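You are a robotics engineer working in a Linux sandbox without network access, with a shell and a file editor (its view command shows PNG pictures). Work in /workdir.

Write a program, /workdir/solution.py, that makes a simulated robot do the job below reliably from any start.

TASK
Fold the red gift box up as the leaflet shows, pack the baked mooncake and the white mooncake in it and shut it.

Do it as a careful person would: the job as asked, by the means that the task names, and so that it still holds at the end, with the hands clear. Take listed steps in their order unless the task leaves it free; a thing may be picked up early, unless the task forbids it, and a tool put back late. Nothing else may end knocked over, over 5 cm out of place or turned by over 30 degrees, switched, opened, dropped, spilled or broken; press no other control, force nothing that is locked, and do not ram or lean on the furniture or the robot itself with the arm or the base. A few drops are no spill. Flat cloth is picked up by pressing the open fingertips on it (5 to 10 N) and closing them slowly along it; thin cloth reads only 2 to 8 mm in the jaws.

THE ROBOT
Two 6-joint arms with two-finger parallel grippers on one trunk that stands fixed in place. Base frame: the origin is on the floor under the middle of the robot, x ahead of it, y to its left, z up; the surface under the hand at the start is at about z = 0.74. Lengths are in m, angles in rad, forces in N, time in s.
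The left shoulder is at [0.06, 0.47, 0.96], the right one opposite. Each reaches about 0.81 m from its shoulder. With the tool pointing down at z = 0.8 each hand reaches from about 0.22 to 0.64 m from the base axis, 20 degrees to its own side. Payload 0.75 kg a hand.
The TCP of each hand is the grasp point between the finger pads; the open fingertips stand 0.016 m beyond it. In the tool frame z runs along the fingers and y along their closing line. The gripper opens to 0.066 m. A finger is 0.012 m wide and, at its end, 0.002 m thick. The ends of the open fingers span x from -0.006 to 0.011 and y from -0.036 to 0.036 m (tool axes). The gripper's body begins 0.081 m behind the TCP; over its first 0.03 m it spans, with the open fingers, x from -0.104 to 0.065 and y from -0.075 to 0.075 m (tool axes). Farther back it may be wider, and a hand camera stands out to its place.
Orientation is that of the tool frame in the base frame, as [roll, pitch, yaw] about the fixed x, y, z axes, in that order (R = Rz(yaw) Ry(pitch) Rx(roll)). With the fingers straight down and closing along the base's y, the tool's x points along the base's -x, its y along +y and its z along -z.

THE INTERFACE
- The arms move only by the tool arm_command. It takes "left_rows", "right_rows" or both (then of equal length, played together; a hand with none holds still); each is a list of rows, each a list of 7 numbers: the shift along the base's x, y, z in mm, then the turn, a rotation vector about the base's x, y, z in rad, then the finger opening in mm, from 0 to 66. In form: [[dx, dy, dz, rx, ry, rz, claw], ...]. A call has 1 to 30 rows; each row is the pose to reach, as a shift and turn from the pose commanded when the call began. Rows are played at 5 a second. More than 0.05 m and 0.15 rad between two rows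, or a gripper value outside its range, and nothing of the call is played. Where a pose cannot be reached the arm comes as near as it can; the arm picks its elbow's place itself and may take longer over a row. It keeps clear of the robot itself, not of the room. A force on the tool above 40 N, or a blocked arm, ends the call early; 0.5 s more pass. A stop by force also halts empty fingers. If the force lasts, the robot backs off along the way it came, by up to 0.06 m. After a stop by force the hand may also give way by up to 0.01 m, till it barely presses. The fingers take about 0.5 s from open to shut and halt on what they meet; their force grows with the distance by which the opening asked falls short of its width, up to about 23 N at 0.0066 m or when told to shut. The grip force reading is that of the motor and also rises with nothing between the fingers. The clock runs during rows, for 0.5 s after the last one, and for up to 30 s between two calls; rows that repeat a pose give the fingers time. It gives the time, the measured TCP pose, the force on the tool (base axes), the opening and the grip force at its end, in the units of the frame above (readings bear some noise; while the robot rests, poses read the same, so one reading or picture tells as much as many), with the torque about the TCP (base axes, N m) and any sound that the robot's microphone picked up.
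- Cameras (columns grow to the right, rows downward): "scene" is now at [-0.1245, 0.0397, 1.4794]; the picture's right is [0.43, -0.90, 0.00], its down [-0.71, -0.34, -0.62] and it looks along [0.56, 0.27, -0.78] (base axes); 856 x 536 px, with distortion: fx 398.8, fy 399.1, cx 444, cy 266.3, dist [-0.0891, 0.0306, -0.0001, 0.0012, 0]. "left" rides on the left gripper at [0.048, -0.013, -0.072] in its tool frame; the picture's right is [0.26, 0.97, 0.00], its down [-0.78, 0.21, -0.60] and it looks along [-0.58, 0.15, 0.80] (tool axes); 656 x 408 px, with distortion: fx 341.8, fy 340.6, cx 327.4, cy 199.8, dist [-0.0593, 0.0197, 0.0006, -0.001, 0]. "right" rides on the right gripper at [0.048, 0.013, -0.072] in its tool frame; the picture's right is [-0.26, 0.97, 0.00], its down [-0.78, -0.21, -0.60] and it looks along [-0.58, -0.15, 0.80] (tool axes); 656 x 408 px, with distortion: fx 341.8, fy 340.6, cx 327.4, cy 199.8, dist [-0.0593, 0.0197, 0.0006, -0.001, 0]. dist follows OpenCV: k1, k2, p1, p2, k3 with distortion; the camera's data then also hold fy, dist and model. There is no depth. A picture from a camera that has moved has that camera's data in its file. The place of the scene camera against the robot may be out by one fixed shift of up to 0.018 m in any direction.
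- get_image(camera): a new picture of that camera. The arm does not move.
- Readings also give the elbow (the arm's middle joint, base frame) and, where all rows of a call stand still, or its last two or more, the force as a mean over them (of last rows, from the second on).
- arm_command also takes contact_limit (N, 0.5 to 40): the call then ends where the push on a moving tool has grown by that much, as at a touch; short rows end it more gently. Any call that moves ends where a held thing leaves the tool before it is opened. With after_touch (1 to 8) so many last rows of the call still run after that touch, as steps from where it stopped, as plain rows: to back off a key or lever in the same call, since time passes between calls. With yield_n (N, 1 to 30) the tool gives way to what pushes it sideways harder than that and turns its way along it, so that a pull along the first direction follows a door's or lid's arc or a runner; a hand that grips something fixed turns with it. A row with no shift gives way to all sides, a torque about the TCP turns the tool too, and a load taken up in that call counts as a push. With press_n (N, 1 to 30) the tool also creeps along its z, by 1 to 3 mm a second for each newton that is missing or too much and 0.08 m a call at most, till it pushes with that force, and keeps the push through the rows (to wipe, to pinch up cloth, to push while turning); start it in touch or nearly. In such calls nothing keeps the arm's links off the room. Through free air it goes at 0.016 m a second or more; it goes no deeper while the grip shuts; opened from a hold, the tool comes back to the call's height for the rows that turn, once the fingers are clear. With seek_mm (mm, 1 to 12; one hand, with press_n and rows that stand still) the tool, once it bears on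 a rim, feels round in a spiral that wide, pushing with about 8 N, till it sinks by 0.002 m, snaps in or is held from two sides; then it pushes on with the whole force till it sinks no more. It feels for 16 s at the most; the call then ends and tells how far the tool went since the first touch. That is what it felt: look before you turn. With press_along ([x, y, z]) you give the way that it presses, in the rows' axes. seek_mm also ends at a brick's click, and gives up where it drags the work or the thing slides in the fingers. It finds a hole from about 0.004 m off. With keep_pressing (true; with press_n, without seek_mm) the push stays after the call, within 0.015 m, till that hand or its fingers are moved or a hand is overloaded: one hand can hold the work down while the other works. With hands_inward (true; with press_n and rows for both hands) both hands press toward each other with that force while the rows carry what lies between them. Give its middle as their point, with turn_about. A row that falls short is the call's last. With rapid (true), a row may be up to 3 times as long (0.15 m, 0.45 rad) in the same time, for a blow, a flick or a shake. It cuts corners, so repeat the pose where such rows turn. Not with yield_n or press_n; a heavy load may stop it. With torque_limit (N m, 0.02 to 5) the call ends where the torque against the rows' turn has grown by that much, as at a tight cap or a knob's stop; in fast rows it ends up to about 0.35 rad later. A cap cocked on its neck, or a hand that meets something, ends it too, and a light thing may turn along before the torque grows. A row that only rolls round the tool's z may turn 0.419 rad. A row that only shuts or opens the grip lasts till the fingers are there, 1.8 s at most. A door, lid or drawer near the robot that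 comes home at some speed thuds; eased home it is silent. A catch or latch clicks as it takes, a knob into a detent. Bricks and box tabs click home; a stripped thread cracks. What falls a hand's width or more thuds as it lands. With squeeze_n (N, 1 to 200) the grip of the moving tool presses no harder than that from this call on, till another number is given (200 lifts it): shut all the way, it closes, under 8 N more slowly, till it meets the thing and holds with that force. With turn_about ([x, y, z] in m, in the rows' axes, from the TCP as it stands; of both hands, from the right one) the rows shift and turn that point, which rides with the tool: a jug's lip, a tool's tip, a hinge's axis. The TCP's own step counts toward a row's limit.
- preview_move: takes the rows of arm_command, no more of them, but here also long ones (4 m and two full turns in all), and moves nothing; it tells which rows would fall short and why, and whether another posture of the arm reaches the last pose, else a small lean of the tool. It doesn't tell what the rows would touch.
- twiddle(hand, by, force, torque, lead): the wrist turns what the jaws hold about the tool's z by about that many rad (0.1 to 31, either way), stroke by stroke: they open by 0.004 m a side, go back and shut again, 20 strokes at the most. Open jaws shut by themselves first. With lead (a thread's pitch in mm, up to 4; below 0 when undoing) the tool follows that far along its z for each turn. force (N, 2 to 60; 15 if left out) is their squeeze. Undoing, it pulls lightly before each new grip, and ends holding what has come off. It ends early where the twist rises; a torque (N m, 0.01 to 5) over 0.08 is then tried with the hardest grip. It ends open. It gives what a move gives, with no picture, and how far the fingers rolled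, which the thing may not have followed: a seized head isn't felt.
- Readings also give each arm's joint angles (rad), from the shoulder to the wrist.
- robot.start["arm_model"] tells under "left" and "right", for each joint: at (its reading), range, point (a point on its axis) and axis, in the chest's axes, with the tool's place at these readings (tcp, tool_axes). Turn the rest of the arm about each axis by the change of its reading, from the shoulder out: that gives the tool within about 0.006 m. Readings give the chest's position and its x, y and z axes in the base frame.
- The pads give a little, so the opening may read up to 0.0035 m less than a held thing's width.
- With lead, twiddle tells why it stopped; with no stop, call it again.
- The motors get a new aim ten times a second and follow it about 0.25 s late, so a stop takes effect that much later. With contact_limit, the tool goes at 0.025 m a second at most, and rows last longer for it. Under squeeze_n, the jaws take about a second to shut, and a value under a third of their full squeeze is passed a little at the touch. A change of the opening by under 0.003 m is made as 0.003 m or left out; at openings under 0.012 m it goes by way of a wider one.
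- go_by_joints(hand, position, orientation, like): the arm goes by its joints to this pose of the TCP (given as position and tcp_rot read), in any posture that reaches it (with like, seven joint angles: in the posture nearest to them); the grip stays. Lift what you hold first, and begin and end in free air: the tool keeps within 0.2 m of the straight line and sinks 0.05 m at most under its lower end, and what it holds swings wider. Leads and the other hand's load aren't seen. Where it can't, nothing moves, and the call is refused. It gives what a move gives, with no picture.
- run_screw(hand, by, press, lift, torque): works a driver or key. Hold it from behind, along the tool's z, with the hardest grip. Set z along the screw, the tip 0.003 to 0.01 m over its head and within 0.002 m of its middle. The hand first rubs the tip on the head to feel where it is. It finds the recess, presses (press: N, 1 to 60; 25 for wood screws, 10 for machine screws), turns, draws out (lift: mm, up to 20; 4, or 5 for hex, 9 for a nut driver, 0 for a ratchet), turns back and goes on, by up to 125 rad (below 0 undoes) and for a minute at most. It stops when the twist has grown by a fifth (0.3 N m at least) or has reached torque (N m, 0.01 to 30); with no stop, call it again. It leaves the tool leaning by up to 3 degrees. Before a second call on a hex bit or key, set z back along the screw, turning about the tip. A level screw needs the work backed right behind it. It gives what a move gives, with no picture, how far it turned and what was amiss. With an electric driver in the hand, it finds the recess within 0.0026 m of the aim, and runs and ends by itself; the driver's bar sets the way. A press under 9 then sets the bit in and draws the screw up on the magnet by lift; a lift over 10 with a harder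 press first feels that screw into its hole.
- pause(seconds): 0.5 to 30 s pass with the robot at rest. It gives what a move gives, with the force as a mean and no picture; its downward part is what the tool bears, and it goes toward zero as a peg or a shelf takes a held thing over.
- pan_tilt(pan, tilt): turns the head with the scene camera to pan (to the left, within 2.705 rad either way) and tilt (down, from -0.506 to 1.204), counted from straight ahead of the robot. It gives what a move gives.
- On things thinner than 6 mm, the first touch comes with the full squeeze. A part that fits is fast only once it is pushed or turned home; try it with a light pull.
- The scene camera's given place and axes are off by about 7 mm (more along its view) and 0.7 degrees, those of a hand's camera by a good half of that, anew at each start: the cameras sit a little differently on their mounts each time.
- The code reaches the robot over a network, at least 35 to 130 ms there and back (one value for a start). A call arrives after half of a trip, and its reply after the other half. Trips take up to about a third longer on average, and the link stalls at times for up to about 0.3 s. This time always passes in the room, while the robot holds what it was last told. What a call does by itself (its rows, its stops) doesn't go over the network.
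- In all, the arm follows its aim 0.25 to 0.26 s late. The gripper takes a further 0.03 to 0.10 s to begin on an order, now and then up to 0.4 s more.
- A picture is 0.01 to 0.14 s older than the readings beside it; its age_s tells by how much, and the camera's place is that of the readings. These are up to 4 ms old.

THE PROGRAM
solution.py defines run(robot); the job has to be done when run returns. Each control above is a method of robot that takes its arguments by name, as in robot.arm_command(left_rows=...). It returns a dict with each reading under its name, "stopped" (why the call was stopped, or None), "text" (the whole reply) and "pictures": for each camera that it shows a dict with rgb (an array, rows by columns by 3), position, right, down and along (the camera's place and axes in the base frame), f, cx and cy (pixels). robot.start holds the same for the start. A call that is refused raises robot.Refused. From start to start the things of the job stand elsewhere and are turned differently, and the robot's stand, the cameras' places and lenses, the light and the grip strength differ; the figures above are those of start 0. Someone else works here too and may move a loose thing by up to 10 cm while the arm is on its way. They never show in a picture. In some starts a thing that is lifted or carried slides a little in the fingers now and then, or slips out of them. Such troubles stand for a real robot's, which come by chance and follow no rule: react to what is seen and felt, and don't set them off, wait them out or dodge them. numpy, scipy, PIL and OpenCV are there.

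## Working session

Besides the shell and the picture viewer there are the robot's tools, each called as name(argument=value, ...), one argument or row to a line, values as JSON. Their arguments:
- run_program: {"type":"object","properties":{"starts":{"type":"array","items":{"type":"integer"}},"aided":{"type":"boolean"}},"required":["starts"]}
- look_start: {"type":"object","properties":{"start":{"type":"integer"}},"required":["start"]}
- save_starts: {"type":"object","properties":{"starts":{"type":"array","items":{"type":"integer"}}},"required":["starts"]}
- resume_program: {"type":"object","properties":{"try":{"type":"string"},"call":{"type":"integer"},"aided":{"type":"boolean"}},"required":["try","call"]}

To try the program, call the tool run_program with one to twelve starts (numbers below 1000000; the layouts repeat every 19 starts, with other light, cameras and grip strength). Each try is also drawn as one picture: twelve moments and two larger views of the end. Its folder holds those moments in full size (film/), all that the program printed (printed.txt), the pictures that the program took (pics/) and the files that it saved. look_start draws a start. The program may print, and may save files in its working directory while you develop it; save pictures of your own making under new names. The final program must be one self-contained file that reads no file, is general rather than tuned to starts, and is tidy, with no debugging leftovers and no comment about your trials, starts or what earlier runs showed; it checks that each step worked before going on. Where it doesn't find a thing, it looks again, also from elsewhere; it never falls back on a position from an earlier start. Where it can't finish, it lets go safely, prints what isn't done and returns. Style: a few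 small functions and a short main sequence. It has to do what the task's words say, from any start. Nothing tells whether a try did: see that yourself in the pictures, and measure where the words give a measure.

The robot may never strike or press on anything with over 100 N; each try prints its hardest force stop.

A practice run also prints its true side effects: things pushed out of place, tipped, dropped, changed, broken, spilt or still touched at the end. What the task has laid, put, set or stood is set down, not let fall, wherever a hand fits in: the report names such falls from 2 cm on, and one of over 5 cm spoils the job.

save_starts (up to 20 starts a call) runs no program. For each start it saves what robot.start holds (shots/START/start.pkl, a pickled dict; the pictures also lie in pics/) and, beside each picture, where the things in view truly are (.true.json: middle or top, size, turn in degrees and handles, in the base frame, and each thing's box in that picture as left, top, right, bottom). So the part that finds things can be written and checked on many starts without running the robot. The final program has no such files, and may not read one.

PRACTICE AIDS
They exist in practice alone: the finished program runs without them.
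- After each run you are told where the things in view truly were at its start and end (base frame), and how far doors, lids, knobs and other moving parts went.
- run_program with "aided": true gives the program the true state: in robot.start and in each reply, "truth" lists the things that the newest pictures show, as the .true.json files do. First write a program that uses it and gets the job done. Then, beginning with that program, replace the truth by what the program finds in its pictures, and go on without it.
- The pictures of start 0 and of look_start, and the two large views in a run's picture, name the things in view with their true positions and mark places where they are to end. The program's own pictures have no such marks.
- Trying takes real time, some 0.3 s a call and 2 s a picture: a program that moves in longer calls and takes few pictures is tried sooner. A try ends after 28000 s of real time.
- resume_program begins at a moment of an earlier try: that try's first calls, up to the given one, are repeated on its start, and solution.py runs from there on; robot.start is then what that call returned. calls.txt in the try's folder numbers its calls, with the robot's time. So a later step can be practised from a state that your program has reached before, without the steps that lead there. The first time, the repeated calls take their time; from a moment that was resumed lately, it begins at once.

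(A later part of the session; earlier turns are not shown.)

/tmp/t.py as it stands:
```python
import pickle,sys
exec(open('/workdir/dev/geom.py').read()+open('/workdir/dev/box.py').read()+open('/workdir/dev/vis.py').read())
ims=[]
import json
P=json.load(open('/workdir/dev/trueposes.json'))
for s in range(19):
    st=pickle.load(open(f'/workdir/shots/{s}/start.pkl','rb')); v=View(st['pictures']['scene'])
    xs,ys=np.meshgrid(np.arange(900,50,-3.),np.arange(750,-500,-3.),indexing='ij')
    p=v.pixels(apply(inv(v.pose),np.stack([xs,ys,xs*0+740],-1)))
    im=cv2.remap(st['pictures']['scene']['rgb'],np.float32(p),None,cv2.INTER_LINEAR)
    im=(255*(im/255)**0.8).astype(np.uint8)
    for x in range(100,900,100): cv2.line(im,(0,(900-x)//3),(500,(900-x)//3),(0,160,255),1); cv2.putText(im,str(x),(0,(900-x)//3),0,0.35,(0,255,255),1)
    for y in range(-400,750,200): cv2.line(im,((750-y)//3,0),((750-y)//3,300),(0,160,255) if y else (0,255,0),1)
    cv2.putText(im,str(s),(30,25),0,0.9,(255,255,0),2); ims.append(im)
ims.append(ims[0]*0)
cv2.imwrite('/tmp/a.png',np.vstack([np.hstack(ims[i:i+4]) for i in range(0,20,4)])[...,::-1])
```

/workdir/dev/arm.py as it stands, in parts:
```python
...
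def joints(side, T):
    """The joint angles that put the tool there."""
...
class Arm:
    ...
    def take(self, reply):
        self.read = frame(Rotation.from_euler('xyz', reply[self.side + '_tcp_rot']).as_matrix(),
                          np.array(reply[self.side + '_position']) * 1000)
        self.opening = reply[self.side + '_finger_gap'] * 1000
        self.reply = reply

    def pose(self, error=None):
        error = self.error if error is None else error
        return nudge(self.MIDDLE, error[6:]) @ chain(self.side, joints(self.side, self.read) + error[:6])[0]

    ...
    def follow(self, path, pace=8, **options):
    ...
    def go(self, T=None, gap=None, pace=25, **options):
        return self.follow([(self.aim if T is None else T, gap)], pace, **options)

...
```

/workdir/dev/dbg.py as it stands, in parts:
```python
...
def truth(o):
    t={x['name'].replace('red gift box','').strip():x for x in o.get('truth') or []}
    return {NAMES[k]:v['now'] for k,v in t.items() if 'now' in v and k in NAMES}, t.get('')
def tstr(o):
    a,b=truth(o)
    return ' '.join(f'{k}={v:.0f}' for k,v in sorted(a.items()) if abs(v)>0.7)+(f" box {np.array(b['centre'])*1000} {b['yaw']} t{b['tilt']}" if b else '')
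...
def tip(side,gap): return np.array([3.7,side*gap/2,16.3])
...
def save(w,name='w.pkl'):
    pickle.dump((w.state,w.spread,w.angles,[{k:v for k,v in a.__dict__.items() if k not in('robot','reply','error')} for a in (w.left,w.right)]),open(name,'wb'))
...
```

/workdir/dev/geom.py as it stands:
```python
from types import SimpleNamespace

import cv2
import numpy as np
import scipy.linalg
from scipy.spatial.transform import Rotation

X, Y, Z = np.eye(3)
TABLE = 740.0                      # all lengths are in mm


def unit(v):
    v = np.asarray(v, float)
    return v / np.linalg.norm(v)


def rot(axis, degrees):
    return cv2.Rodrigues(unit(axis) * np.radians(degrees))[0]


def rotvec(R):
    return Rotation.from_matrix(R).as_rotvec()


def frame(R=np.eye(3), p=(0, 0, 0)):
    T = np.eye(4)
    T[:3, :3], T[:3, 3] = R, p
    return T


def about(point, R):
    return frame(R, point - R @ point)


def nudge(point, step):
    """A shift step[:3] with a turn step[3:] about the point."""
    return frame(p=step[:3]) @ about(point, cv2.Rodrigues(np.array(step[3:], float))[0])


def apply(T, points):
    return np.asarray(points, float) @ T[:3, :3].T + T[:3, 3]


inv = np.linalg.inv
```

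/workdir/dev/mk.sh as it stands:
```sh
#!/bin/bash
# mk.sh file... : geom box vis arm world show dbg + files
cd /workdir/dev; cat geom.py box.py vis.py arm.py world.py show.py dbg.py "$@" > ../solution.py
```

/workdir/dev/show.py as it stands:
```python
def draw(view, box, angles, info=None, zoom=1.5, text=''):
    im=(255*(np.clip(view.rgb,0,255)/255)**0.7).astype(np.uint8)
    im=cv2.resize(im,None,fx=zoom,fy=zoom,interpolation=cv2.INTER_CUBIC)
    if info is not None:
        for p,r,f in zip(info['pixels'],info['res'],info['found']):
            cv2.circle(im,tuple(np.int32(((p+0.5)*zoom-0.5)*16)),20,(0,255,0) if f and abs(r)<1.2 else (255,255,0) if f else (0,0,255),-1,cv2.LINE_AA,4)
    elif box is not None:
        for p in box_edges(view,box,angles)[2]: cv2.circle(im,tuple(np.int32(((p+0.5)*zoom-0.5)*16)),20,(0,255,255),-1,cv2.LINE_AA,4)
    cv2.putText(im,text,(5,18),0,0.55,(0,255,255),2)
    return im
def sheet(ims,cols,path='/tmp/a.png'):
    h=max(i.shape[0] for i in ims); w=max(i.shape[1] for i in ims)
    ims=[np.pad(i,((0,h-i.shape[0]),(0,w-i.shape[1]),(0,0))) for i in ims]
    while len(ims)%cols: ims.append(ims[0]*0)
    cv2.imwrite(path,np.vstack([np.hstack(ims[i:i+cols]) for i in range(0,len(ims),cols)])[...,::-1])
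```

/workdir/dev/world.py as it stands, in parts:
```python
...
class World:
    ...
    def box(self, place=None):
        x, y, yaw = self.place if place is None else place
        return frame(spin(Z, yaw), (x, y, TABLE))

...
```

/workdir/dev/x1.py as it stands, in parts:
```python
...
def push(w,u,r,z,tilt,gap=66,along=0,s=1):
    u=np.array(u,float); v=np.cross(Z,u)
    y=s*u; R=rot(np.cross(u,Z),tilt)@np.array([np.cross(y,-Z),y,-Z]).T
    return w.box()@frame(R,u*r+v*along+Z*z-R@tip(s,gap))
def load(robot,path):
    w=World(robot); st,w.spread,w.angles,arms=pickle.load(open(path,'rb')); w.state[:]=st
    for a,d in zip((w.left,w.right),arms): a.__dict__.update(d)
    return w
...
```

View /workdir/start0/pics/000_scene.png

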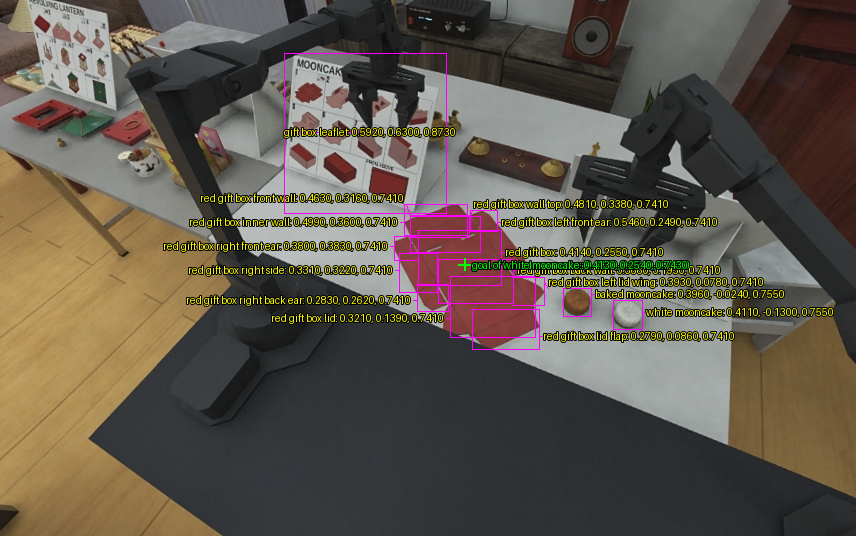

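```bash
cd /workdir; python3 /tmp/t.py; cp /tmp/a.png /tmp/layouts.png; cat shots/0/pics/000_scene.true.json | head -c 5000; ls runs/*/ | head -80
```

```text
{"time_s": 0.0, "things": [{"name": "red gift box", "centre": [0.414, 0.255, 0.741], "size": [0.163, 0.103, 0.003], "yaw": 141.0, "tilt": 0, "foot_top_z": [0.74, 0.743], "box": [418, 230, 501, 285]}, {"name": "baked mooncake", "centre": [0.396, -0.024, 0.755], "size": [0.055, 0.055, 0.031], "yaw": 17.0, "tilt": 0, "foot_top_z": [0.74, 0.771], "box": [563, 288, 591, 316]}, {"name": "red gift box inside", "top": [0.413, 0.254, 0.743], "size": [0.136, 0.066], "yaw": 141.0}, {"name": "white mooncake", "centre": [0.411, -0.13, 0.755], "size": [0.055, 0.055, 0.031], "yaw": -55.0, "tilt": 0, "foot_top_z": [0.74, 0.771], "box": [613, 300, 642, 329]}, {"name": "red gift box right front ear", "centre": [0.38, 0.383, 0.741], "handles": [[0.397, 0.398, 0.741]], "moves": "turns", "axis": [0.78, -0.63, 0.0], "pivot": [0.361, 0.36, 0.741], "now": -0.0, "shut_open": [90.0, 0.0], "box": [394, 236, 418, 260]}, {"name": "red gift box inner wall", "centre": [0.499, 0.36, 0.741], "handles": [[0.509, 0.374, 0.741]], "moves": "turns", "axis": [0.78, -0.63, 0.0], "pivot": [0.483, 0.341, 0.741], "now": -0.0, "shut_open": [90.0, 0.0], "box": [404, 204, 467, 235]}, {"name": "red gift box wall top", "centre": [0.481, 0.338, 0.741], "moves": "turns", "axis": [0.78, -0.63, 0.0], "pivot": [0.479, 0.335, 0.741], "now": -0.0, "shut_open": [90.0, 0.0], "box": [410, 215, 469, 237]}, {"name": "red gift box front wall", "centre": [0.463, 0.316, 0.741], "moves": "turns", "axis": [0.78, -0.63, 0.0], "pivot": [0.447, 0.296, 0.741], "now": -0.0, "shut_open": [90.0, 0.0], "box": [410, 216, 480, 252]}, {"name": "red gift box right side", "centre": [0.331,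 0.322, 0.741], "moves": "turns", "axis": [0.63, 0.78, 0.0], "pivot": [0.351, 0.306, 0.741], "now": -0.0, "shut_open": [90.0, 0.0], "box": [399, 253, 437, 292]}, {"name": "red gift box lid flap", "centre": [0.279, 0.086, 0.741], "handles": [[0.27, 0.076, 0.741]], "moves": "turns", "axis": [-0.78, 0.63, 0.0], "pivot": [0.292, 0.103, 0.741], "now": -0.0, "shut_open": [90.0, 0.0], "box": [472, 309, 539, 349]}, {"name": "gift box leaflet", "centre": [0.592, 0.63, 0.873], "size": [0.42, 0.193, 0.265], "yaw": -90.0, "tilt": 0, "foot_top_z": [0.74, 1.005], "box": [284, 53, 446, 213]}, {"name": "red gift box left lid wing", "centre": [0.393, 0.078, 0.741], "handles": [[0.399, 0.057, 0.741]], "moves": "turns", "axis": [-0.63, -0.78, 0.0], "pivot": [0.381, 0.091, 0.741], "now": 0.0, "shut_open": [90.0, 0.0], "box": [513, 277, 544, 305]}, {"name": "red gift box lid", "centre": [0.321, 0.139, 0.741], "moves": "turns", "axis": [-0.78, 0.63, 0.0], "pivot": [0.35, 0.175, 0.741], "now": -0.0, "shut_open": [90.0, 0.0], "box": [450, 276, 535, 337]}, {"name": "red gift box left front ear", "centre": [0.546, 0.249, 0.741], "handles": [[0.553, 0.273, 0.741]], "moves": "turns", "axis": [0.78, -0.63, 0.0], "pivot": [0.529, 0.225, 0.741], "now": -0.0, "shut_open": [90.0, 0.0], "box": [470, 210, 497, 231]}, {"name": "red gift box right back ear", "centre": [0.283, 0.262, 0.741], "handles": [[0.272, 0.243, 0.741]], "moves": "turns", "axis": [-0.78, 0.63, 0.0], "pivot": [0.3, 0.285, 0.741], "now": 0.0, "shut_open": [90.0, 0.0], "box": [417, 284, 448, 311]}, {"name": "red gift box back wall", "centre": [0.366, 0.195, 0.741], "moves": "turns", "axis": [-0.78, 0.63, 0.0], "pivot": [0.382, 0.215, 0.741], "now": -0.0, "shut_open": [90.0, 0.0], "box": [438, 259, 513, 303]}]}runs/002_start0/:
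calls.txt
film
film.png
pics
printed.txt
solution.py

runs/003_start0/:
calls.txt
film
film.png
fing_left_0.pkl
fing_left_18.pkl
fing_left_34.pkl
fing_left_50.pkl
fing_left_66.pkl
log.pkl
pics
printed.txt
see_0.pkl
see_1.pkl
see_2.pkl
see_3.pkl
see_4.pkl
see_5.pkl
solution.py

runs/004_start16/:
calls.txt
film
film.png
pics
printed.txt
solution.py

runs/005_start16/:
calls.txt
film
film.png
pics
printed.txt
solution.py

runs/006_start16/:
calls.txt
film
film.png
pics
printed.txt
solution.py

runs/007_start16/:
calls.txt
film
film.png
pics
printed.txt
solution.py

runs/008_start15/:
calls.txt
film
film.png
log.pkl
pics
printed.txt
solution.py

runs/008_start16/:
calls.txt
film
film.png
log.pkl
pics
printed.txt
solution.py

runs/009_start15/:
calls.txt
```

View /tmp/layouts.png

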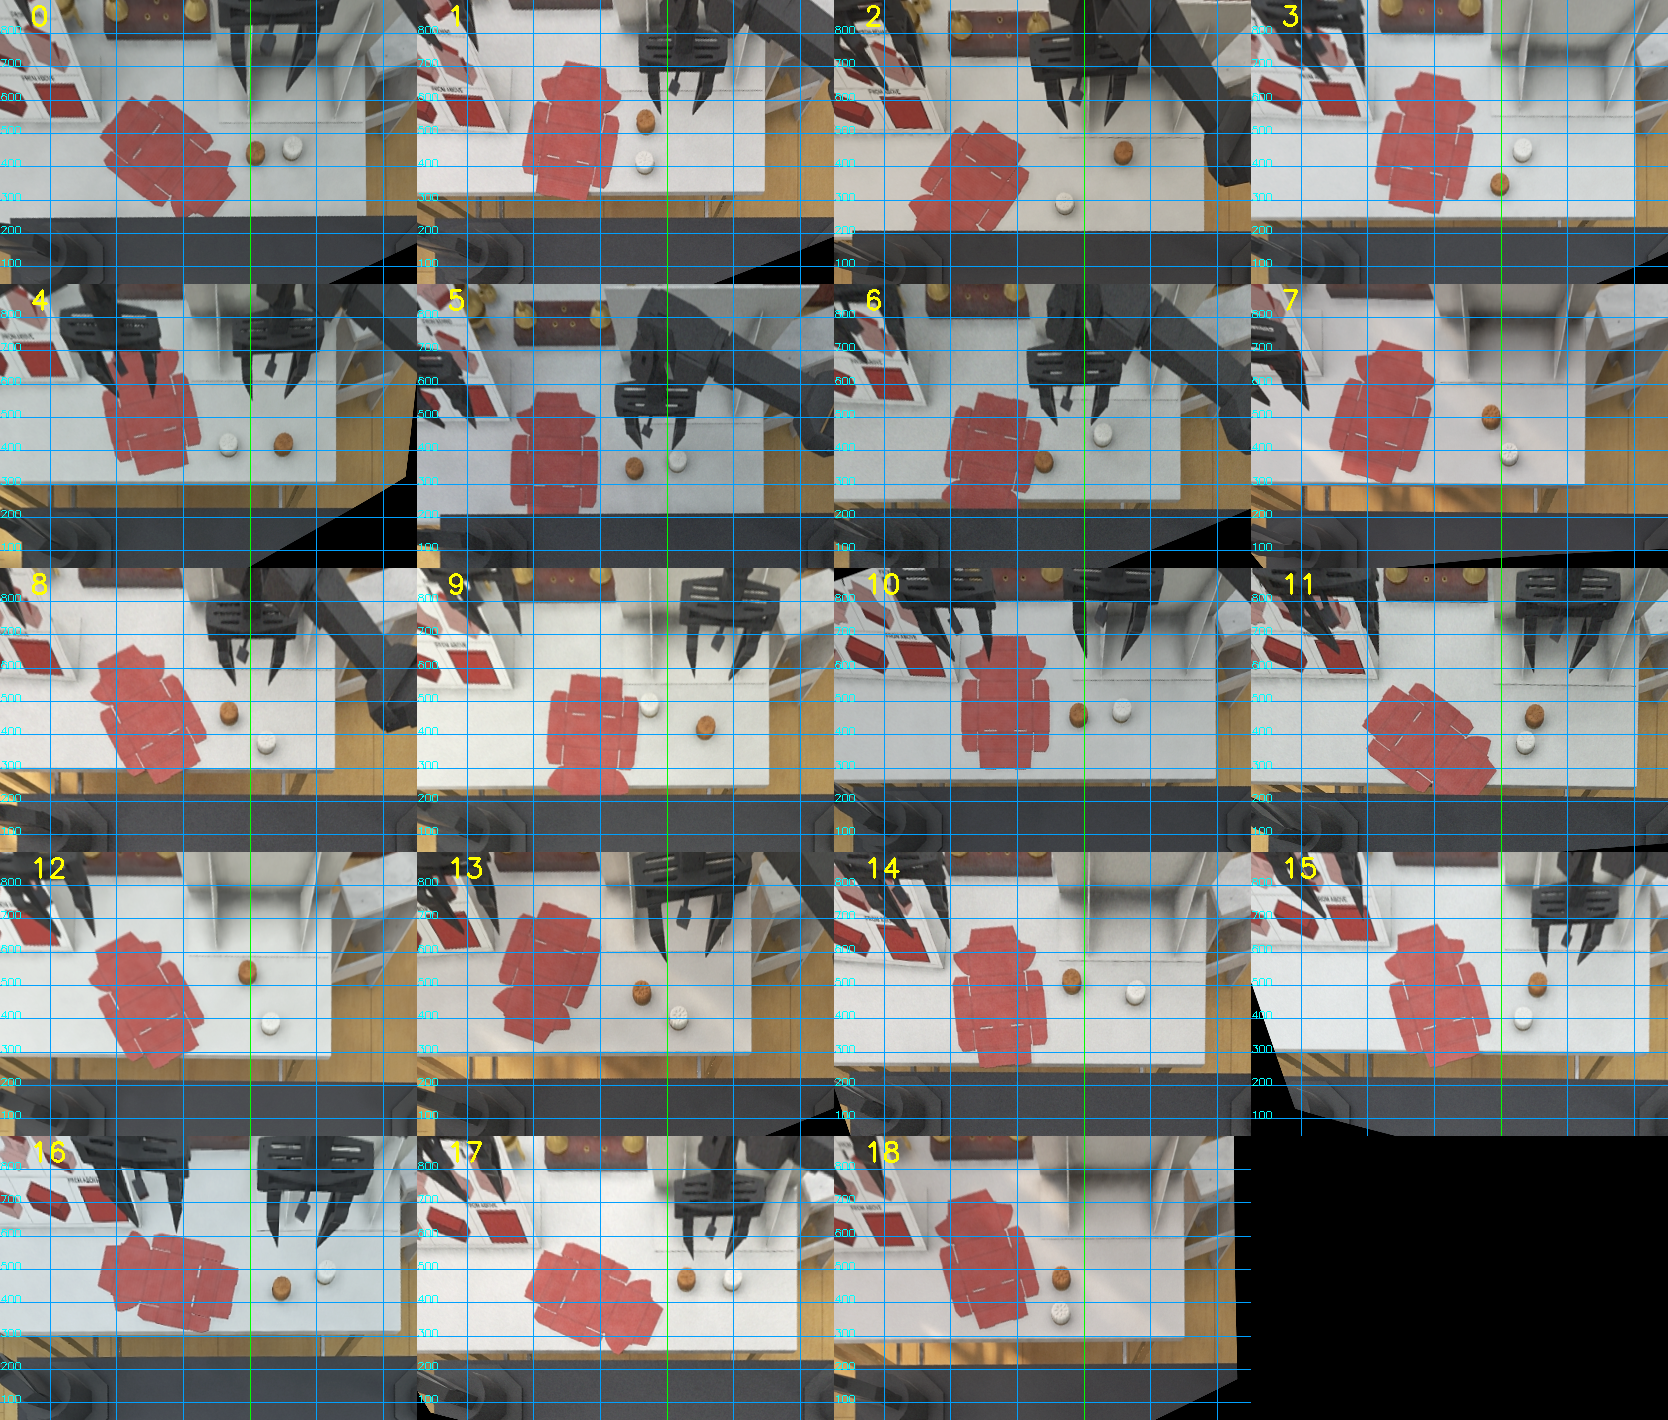

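```bash
cd /workdir; ls runs/002_start0/pics runs/003_start0/pics | head -40; ls /tmp/*.png; ls pics | head
```

```text
runs/002_start0/pics:
000_left.json
000_left.png
000_right.json
000_right.png
000_scene.json
000_scene.png
002_left.json
002_left.png
004_left.json
004_left.png
006_left.json
006_left.png
009_left.json
009_left.png
011_left.json
011_left.png
013_left.json
013_left.png
015_left.json
015_left.png
018_left.json
018_left.png
020_left.json
020_left.png
022_left.json
022_left.png
023_scene.json
023_scene.png

runs/003_start0/pics:
000_left.json
000_left.png
000_right.json
000_right.png
000_scene.json
000_scene.png
003_left.json
003_left.png
005_left.json
/tmp/a.png
/tmp/b.png
/tmp/layouts.png
/tmp/m0.png
/tmp/m1.png
/tmp/m2.png
/tmp/m3.png
```

```bash
cd /workdir; cat dev/mont.py; python3 -c "
import cv2,glob,numpy as np
fs=sorted(glob.glob('runs/002_start0/pics/*left.png'))
ims=[cv2.putText(cv2.resize(cv2.imread(f),None,fx=0.5,fy=0.5),f[-12:],(5,20),0,0.6,(0,255,255),2) for f in fs]
while len(ims)%4: ims.append(ims[0]*0)
cv2.imwrite('/tmp/a.png',np.vstack([np.hstack(ims[i:i+4]) for i in range(0,len(ims),4)]))
"
```

```text
import sys,glob,cv2,numpy as np
# mont.py rundir [last N] [cols]
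d=sys.argv[1]; n=int(sys.argv[2]) if len(sys.argv)>2 else 6; cols=int(sys.argv[3]) if len(sys.argv)>3 else 3
fs=sorted(f for f in glob.glob(d+'/pics/*.png') if '/000_' not in f)
fs=fs[-n:] if len(sys.argv)<5 else fs[int(sys.argv[4]):int(sys.argv[4])+n]
ims=[]
for f in fs:
    im=cv2.imread(f)
    if 'scene' in f: im=cv2.resize(im[100:372,210:647],(656,408),interpolation=cv2.INTER_CUBIC)
    else: im=cv2.rotate(im,cv2.ROTATE_180)
    im=(255*(im/255)**0.75).astype(np.uint8)
    cv2.putText(im,f.split('/')[-1][:-4],(5,20),0,0.6,(0,255,255),2); ims.append(im)
while len(ims)%cols: ims.append(ims[0]*0)
cv2.imwrite('/tmp/a.png',np.vstack([np.hstack(ims[i:i+cols]) for i in range(0,len(ims),cols)]))
```

View /tmp/a.png

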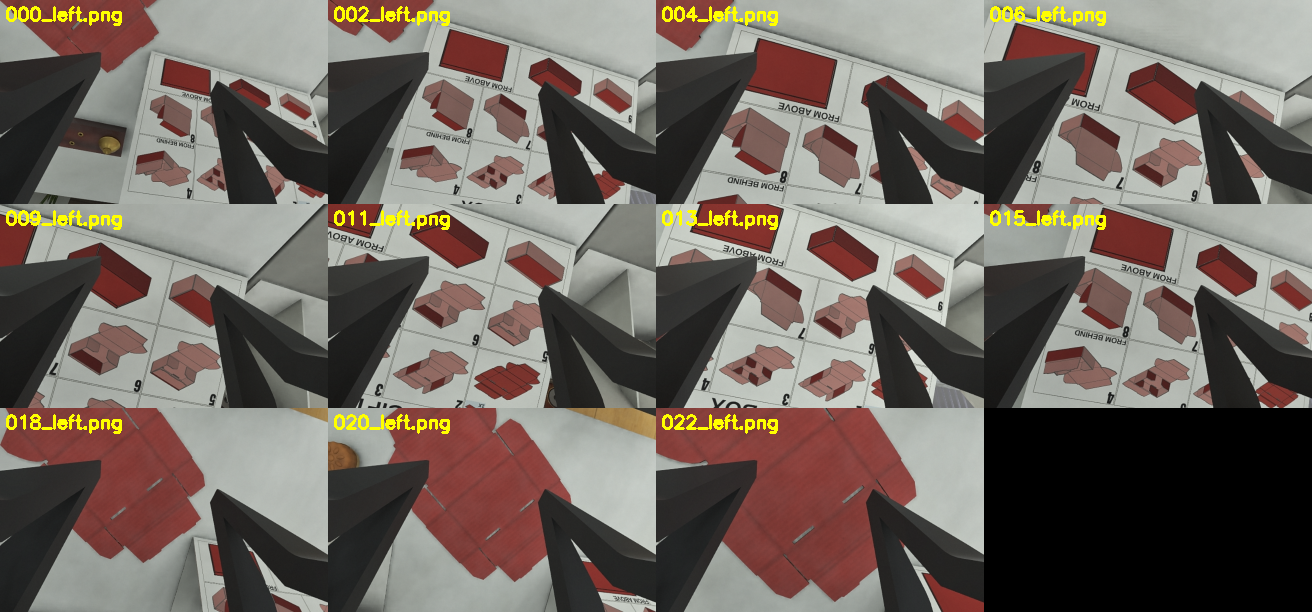

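```bash
cd /workdir; tail -5 runs/025_start16/calls.txt | cut -c1-250; ls runs/025_start16; cat runs/025_start16/printed.txt | tail -15 | cut -c1-250; cat > /tmp/j.py <<'E'
import pickle
exec(''.join(open('/workdir/dev/'+f+'.py').read() for f in ('geom','box','vis','arm')))
np.set_printoptions(precision=3,suppress=True)
for s in (0,3):
  st=pickle.load(open(f'/workdir/shots/{s}/start.pkl','rb'))
  for side in ('left','right'):
    T=frame(Rotation.from_euler('xyz',st[side+'_tcp_rot']).as_matrix(),np.array(st[side+'_position'])*1000)
    print(joints(side,T),st[side+'_joint angles'] if side+'_joint angles' in st else None)
print(st.keys())
E
python3 /tmp/j.py
```

```text
46 98.8 s arm_command
47 102.2 s arm_command
48 108.5 s arm_command
49 112.5 s arm_command
50 133.1 s pause
calls.txt
film
film.png
pics
printed.txt
solution.py
w.pkl
[ 0.   0.2 -0.2  0.2  1.8  5.4] [ 4.6 -0.6 -1. ] [440.2 205.1] -11.853803841733997
True [406.5 147.7  -0.2]
hold r tips [ 25.  -17.4  20.1] [ 25.  -17.4  20.1] err [ 4.7 11.8 27.5] gap 0.0/0.0 g 22.4 F [-2.6 -4.2 11.3]  |  box [411. 155. 741.] -10.0 t0
20 (125 2 b1 t0|14.3) (141 -15 b2 t0|0.8)
30 (124 9 b2 t0|20.4) (141 -14 b2 t0|6.3)
45 (116 20 b3 t0|36.9) (139 -13 b3 t0|15.1)
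60 (105 29 b4 t0|52.3) (143 -14 b4 t0|23.4)
75 (94 34 b4 t0|66.2) (140 -12 b4 t0|30.7)
90 (86 36 b4 t0|78.0) (141 -14 b5 t0|37.2)
105 (76 36 b5 t0|93.8) (139 -12 b5 t0|45.7)
120 (66 33 b5 t0|110.5) (140 -14 b5 t0|54.5)
135 (57 27 b5 t0|128.0) (140 -13 b5 t0|64.2)
side-=60 box [415. 156. 741.] -12.0 t0
[-0.127  0.039  1.6   -0.001  1.521 -0.128] [0.127, 0.04, 0.0, 1.599, 0.002, 1.524, 0.127]
[ 1.108  0.666  0.557 -0.     1.941  1.099] [1.108, 0.667, 0.0, 0.555, 0.0, 1.943, 1.1]
[-0.479  0.005  1.703  0.001  1.455 -0.478] [0.478, 0.003, 0.0, 1.703, 0.0, 1.454, 0.476]
[-0.452  0.041  1.707 -0.001  1.42  -0.45 ] [-0.452, 0.042, 0.0, 1.705, -0.002, 1.422, -0.45]
dict_keys(['stopped', 'text', 'time_s', 'left_position', 'left_tcp_rot', 'left_wrist_force', 'left_ft_torque', 'left_finger_gap', 'left_gripper_force', 'left_joint angles', 'left_elbow', 'right_position', 'right_tcp_rot', 'right_wrist_force', 'right_ft_torque', 'right_finger_gap', 'right_gripper_force', 'right_joint angles', 'right_elbow', 'chest position', 'chest axes', 'head pan, tilt', 'pictures', 'arm_model'])
```

```bash
cd /workdir/dev; cat > e18.py <<'E'
def run(robot):
    w=load(robot,'/workdir/runs/025_start16/w.pkl'); a=w.left; b=w.right
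    u=(-1,0,0); s=-1; t=-20
    def arc(th,d=15,g=66):
        if th<65: e=np.array([81.5+50.5*np.cos(np.radians(th)),1.5+50.5*np.sin(np.radians(th))])-d*np.array([np.cos(np.radians(65)),np.sin(np.radians(65))])
        else: e=np.array([81.5,1.5])+(50.5-d)*np.array([np.cos(np.radians(th)),np.sin(np.radians(th))])
        return push(w,u,e[0],e[1],t,gap=g,along=-20,s=s),g
    def st():
        T=inv(w.box())@a.pose(); p=apply(T,tip(s,a.opening)); A,bb=truth(a.reply)
        return '(%.0f %.0f b%.0f t%d|%.1f F%s %s)'%(-p[0],p[2],(np.array(bb['centre'])*1000-w.box()[:3,3])@w.box()[:3,0],bb['tilt'],A.get('side-',-9),np.array(a.reply['left_wrist_force']),a.reply['stopped'] or '')
    a.go(arc(50,g=20)[0],20)
    for top,hold in ((135,0),(135,15),(150,0),(160,0),(170,0),(180,0),(190,0),(190,15)):
        a.follow([arc(th,g=20) for th in range(60,top+1,5)],8); line=st()
        if hold: a.take(robot.pause(seconds=hold)); line+=st()
        a.follow([arc(th,g=20) for th in range(top-5,45,-10)],12); print(top,hold,line,st().split('|')[1][:5])
    print(tstr(robot.pause(seconds=20)))
    print(tstr(robot.pause(seconds=30)))
    save(w)
E
./mk.sh x1.py e18.py
```

```text
(no output)
```

resume_program(
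  try="025_start16",
  call=50,
  aided=true,
)

```text
start 16: the program ran to its end; ended at 281 s after 21 calls; force stops 0; side effects: gift box is still touched; gift box left side is still touched; picture: runs/030_start16/film.png
truly, at the start (base frame, m): red gift box middle [0.441, 0.205, 0.741], turned -12.0 degrees; baked mooncake middle [0.414, -0.09, 0.755], turned -27.0 degrees; red gift box inside top [0.441, 0.207, 0.743], turned -12.0 degrees; white mooncake middle [0.461, -0.22, 0.755], turned -89.0 degrees; red gift box left front ear middle [0.32, 0.152, 0.741], turned to -0.0 degrees (shut 90.0, open 0.0); red gift box left side middle [0.336, 0.228, 0.741], turned to -0.0 degrees (shut 90.0, open 0.0); red gift box front wall middle [0.425, 0.13, 0.741], turned to -0.0 degrees (shut 90.0, open 0.0); red gift box wall top middle [0.419, 0.102, 0.741], turned to -0.0 degrees (shut 90.0, open 0.0); red gift box inner wall middle [0.413, 0.074, 0.741], turned to -0.0 degrees (shut 90.0, open 0.0); red gift box left back ear middle [0.353, 0.303, 0.741], turned to 0.0 degrees (shut 90.0, open 0.0); red gift box back wall middle [0.457, 0.281, 0.741], turned to -0.0 degrees (shut 90.0, open 0.0); red gift box left lid wing middle [0.381, 0.373, 0.741], turned to 0.0 degrees (shut 90.0, open 0.0); red gift box right front ear middle [0.529, 0.107, 0.741], turned to -0.0 degrees (shut 90.0, open 0.0); red gift box right side middle [0.546, 0.183, 0.741], turned to -0.0 degrees (shut 90.0, open 0.0); red gift box lid middle [0.473, 0.351, 0.741], turned to -0.0 degrees (shut 90.0, open 0.0); red gift box right back ear middle [0.562, 0.258, 0.741], turned to 0.0 degrees (shut 90.0, open 0.0)
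truly, at the end (base frame, m): red gift box middle [0.418, 0.136, 0.741], turned -14.0 degrees; baked mooncake middle [0.414, -0.09, 0.755], turned -27.0 degrees; red gift box inside top [0.418, 0.138, 0.743], turned -14.0 degrees; red gift box left side middle [0.335, 0.156, 0.767], turned to 82.2 degrees (shut 90.0, open 0.0); red gift box front wall middle [0.399, 0.061, 0.742], turned to 0.7 degrees (shut 90.0, open 0.0); red gift box left back ear middle [0.335, 0.229, 0.764], turned to -38.0 degrees (shut 90.0, open 0.0); red gift box wall top middle [0.393, 0.033, 0.742], turned to -0.0 degrees (shut 90.0, open 0.0); red gift box back wall middle [0.436, 0.211, 0.742], turned to 0.2 degrees (shut 90.0, open 0.0); red gift box left front ear middle [0.302, 0.09, 0.765], turned to -34.0 degrees (shut 90.0, open 0.0); red gift box right side middle [0.522, 0.11, 0.742], turned to 0.1 degrees (shut 90.0, open 0.0); red gift box inner wall middle [0.386, 0.005, 0.743], turned to -0.0 degrees (shut 90.0, open 0.0); red gift box right front ear middle [0.503, 0.035, 0.742], turned to 0.6 degrees (shut 90.0, open 0.0); red gift box left lid wing middle [0.362, 0.306, 0.742], turned to 0.0 degrees (shut 90.0, open 0.0); red gift box right back ear middle [0.54, 0.185, 0.742], turned to 0.4 degrees (shut 90.0, open 0.0); red gift box lid middle [0.453, 0.281, 0.742], turned to -0.1 degrees (shut 90.0, open 0.0); red gift box right lid wing middle [0.546, 0.261, 0.742], turned to 0.0 degrees (shut 90.0, open 0.0)
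truly, parts that move: red gift box left front ear turns from 90 (shut) to 0 (open) degrees: -0 at the start, -61.2 to -0 on the way, -34 at the end; red gift box left side turns from 90 (shut) to 0 (open) degrees: -0 at the start, -0 to 158.2 on the way, 82.2 at the end; red gift box front wall turns from 90 (shut) to 0 (open) degrees: -0 at the start, -0 to 0.8 on the way, 0.7 at the end; red gift box wall top turns from 90 (shut) to 0 (open) degrees: -0 at the start, -0 to -0 on the way, -0 at the end; red gift box inner wall turns from 90 (shut) to 0 (open) degrees: -0 at the start, -0 to -0 on the way, -0 at the end; red gift box left back ear turns from 90 (shut) to 0 (open) degrees: 0 at the start, -70 to 0.1 on the way, -38 at the end; red gift box back wall turns from 90 (shut) to 0 (open) degrees: -0 at the start, -0.5 to 0.2 on the way, 0.2 at the end; red gift box left lid wing turns from 90 (shut) to 0 (open) degrees: 0 at the start, 0 to 0 on the way, 0 at the end
135 0 (59 26 b-2 t0|134.5 F[-5.3  5.1  4.8] ) 69.8 
135 15 (59 27 b-2 t0|134.6 F[-6.3  4.8  4.2] )(58 26 b-2 t0|135.6 F[-4.4  3.2  3. ] ) 73.4 
150 0 (53 23 b1 t0|142.2 F[-9.5  5.9 14. ] ) 78.6 
160 0 (49 21 b3 t0|146.1 F[-9.8  7.8 19. ] ) 74.5 
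170 0 (45 18 b6 t0|150.1 F[-11.4   9.7  23.4] ) 75.7 
180 0 (43 15 b7 t0|155.5 F[-13.3  10.6  27. ] ) 75.9 
190 0 (41 14 b9 t0|157.0 F[-13.1  11.7  32.8] ) 75.5 
190 15 (40 13 b8 t0|158.0 F[-11.1   9.2  31.9] )(38 13 b11 t0|158.2 F[-7.9  8.  28.2] ) 85.1 
bear-=-39 fear-=-34 side-=82 box [418. 136. 741.] -14.0 t0
bear-=-38 fear-=-34 side-=82 box [418. 136. 741.] -14.0 t0
```

```bash
cd /workdir; python3 -c "
import cv2,numpy as np,json
a=cv2.imread('shots/3/pics/000_scene.png'); b=cv2.imread('shots/12/pics/000_scene.png')
c=cv2.imread('shots/3/pics/000_right.png'); d=cv2.imread('shots/5/pics/000_right.png')
top=np.hstack([a,b]); bot=np.zeros((408,1712,3),np.uint8); bot[:,:656]=c[::-1,::-1]; bot[:,856:856+656]=d[::-1,::-1]
cv2.imwrite('/tmp/a.png',np.vstack([top,bot]))
for s in (3,12,5):
  for cam in ('scene','left','right'):
    print(s,cam,[(t['name'],t.get('centre'),t.get('size'),t.get('yaw')) for t in json.load(open(f'shots/{s}/pics/000_{cam}.true.json'))['things'] if 'gift box ' not in t['name'] and 'cake' not in t['name'] or 'leaf' in t['name']])
"
```

```text
3 scene [('red gift box', [0.429, 0.227, 0.741], [0.163, 0.103, 0.003], -102.0)]
3 left [('red gift box', [0.429, 0.227, 0.741], [0.163, 0.103, 0.003], -102.0)]
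3 right [('red gift box', [0.429, 0.227, 0.741], [0.163, 0.103, 0.003], -102.0)]
12 scene [('red gift box', [0.429, 0.289, 0.741], [0.163, 0.103, 0.003], -61.0)]
12 left [('red gift box', [0.429, 0.289, 0.741], [0.163, 0.103, 0.003], -61.0)]
12 right [('red gift box', [0.429, 0.289, 0.741], [0.163, 0.103, 0.003], -61.0)]
5 scene [('red gift box', [0.353, 0.338, 0.741], [0.163, 0.103, 0.003], -92.0)]
5 left [('red gift box', [0.353, 0.338, 0.741], [0.163, 0.103, 0.003], -92.0)]
5 right [('red gift box', [0.353, 0.338, 0.741], [0.163, 0.103, 0.003], -92.0)]
```

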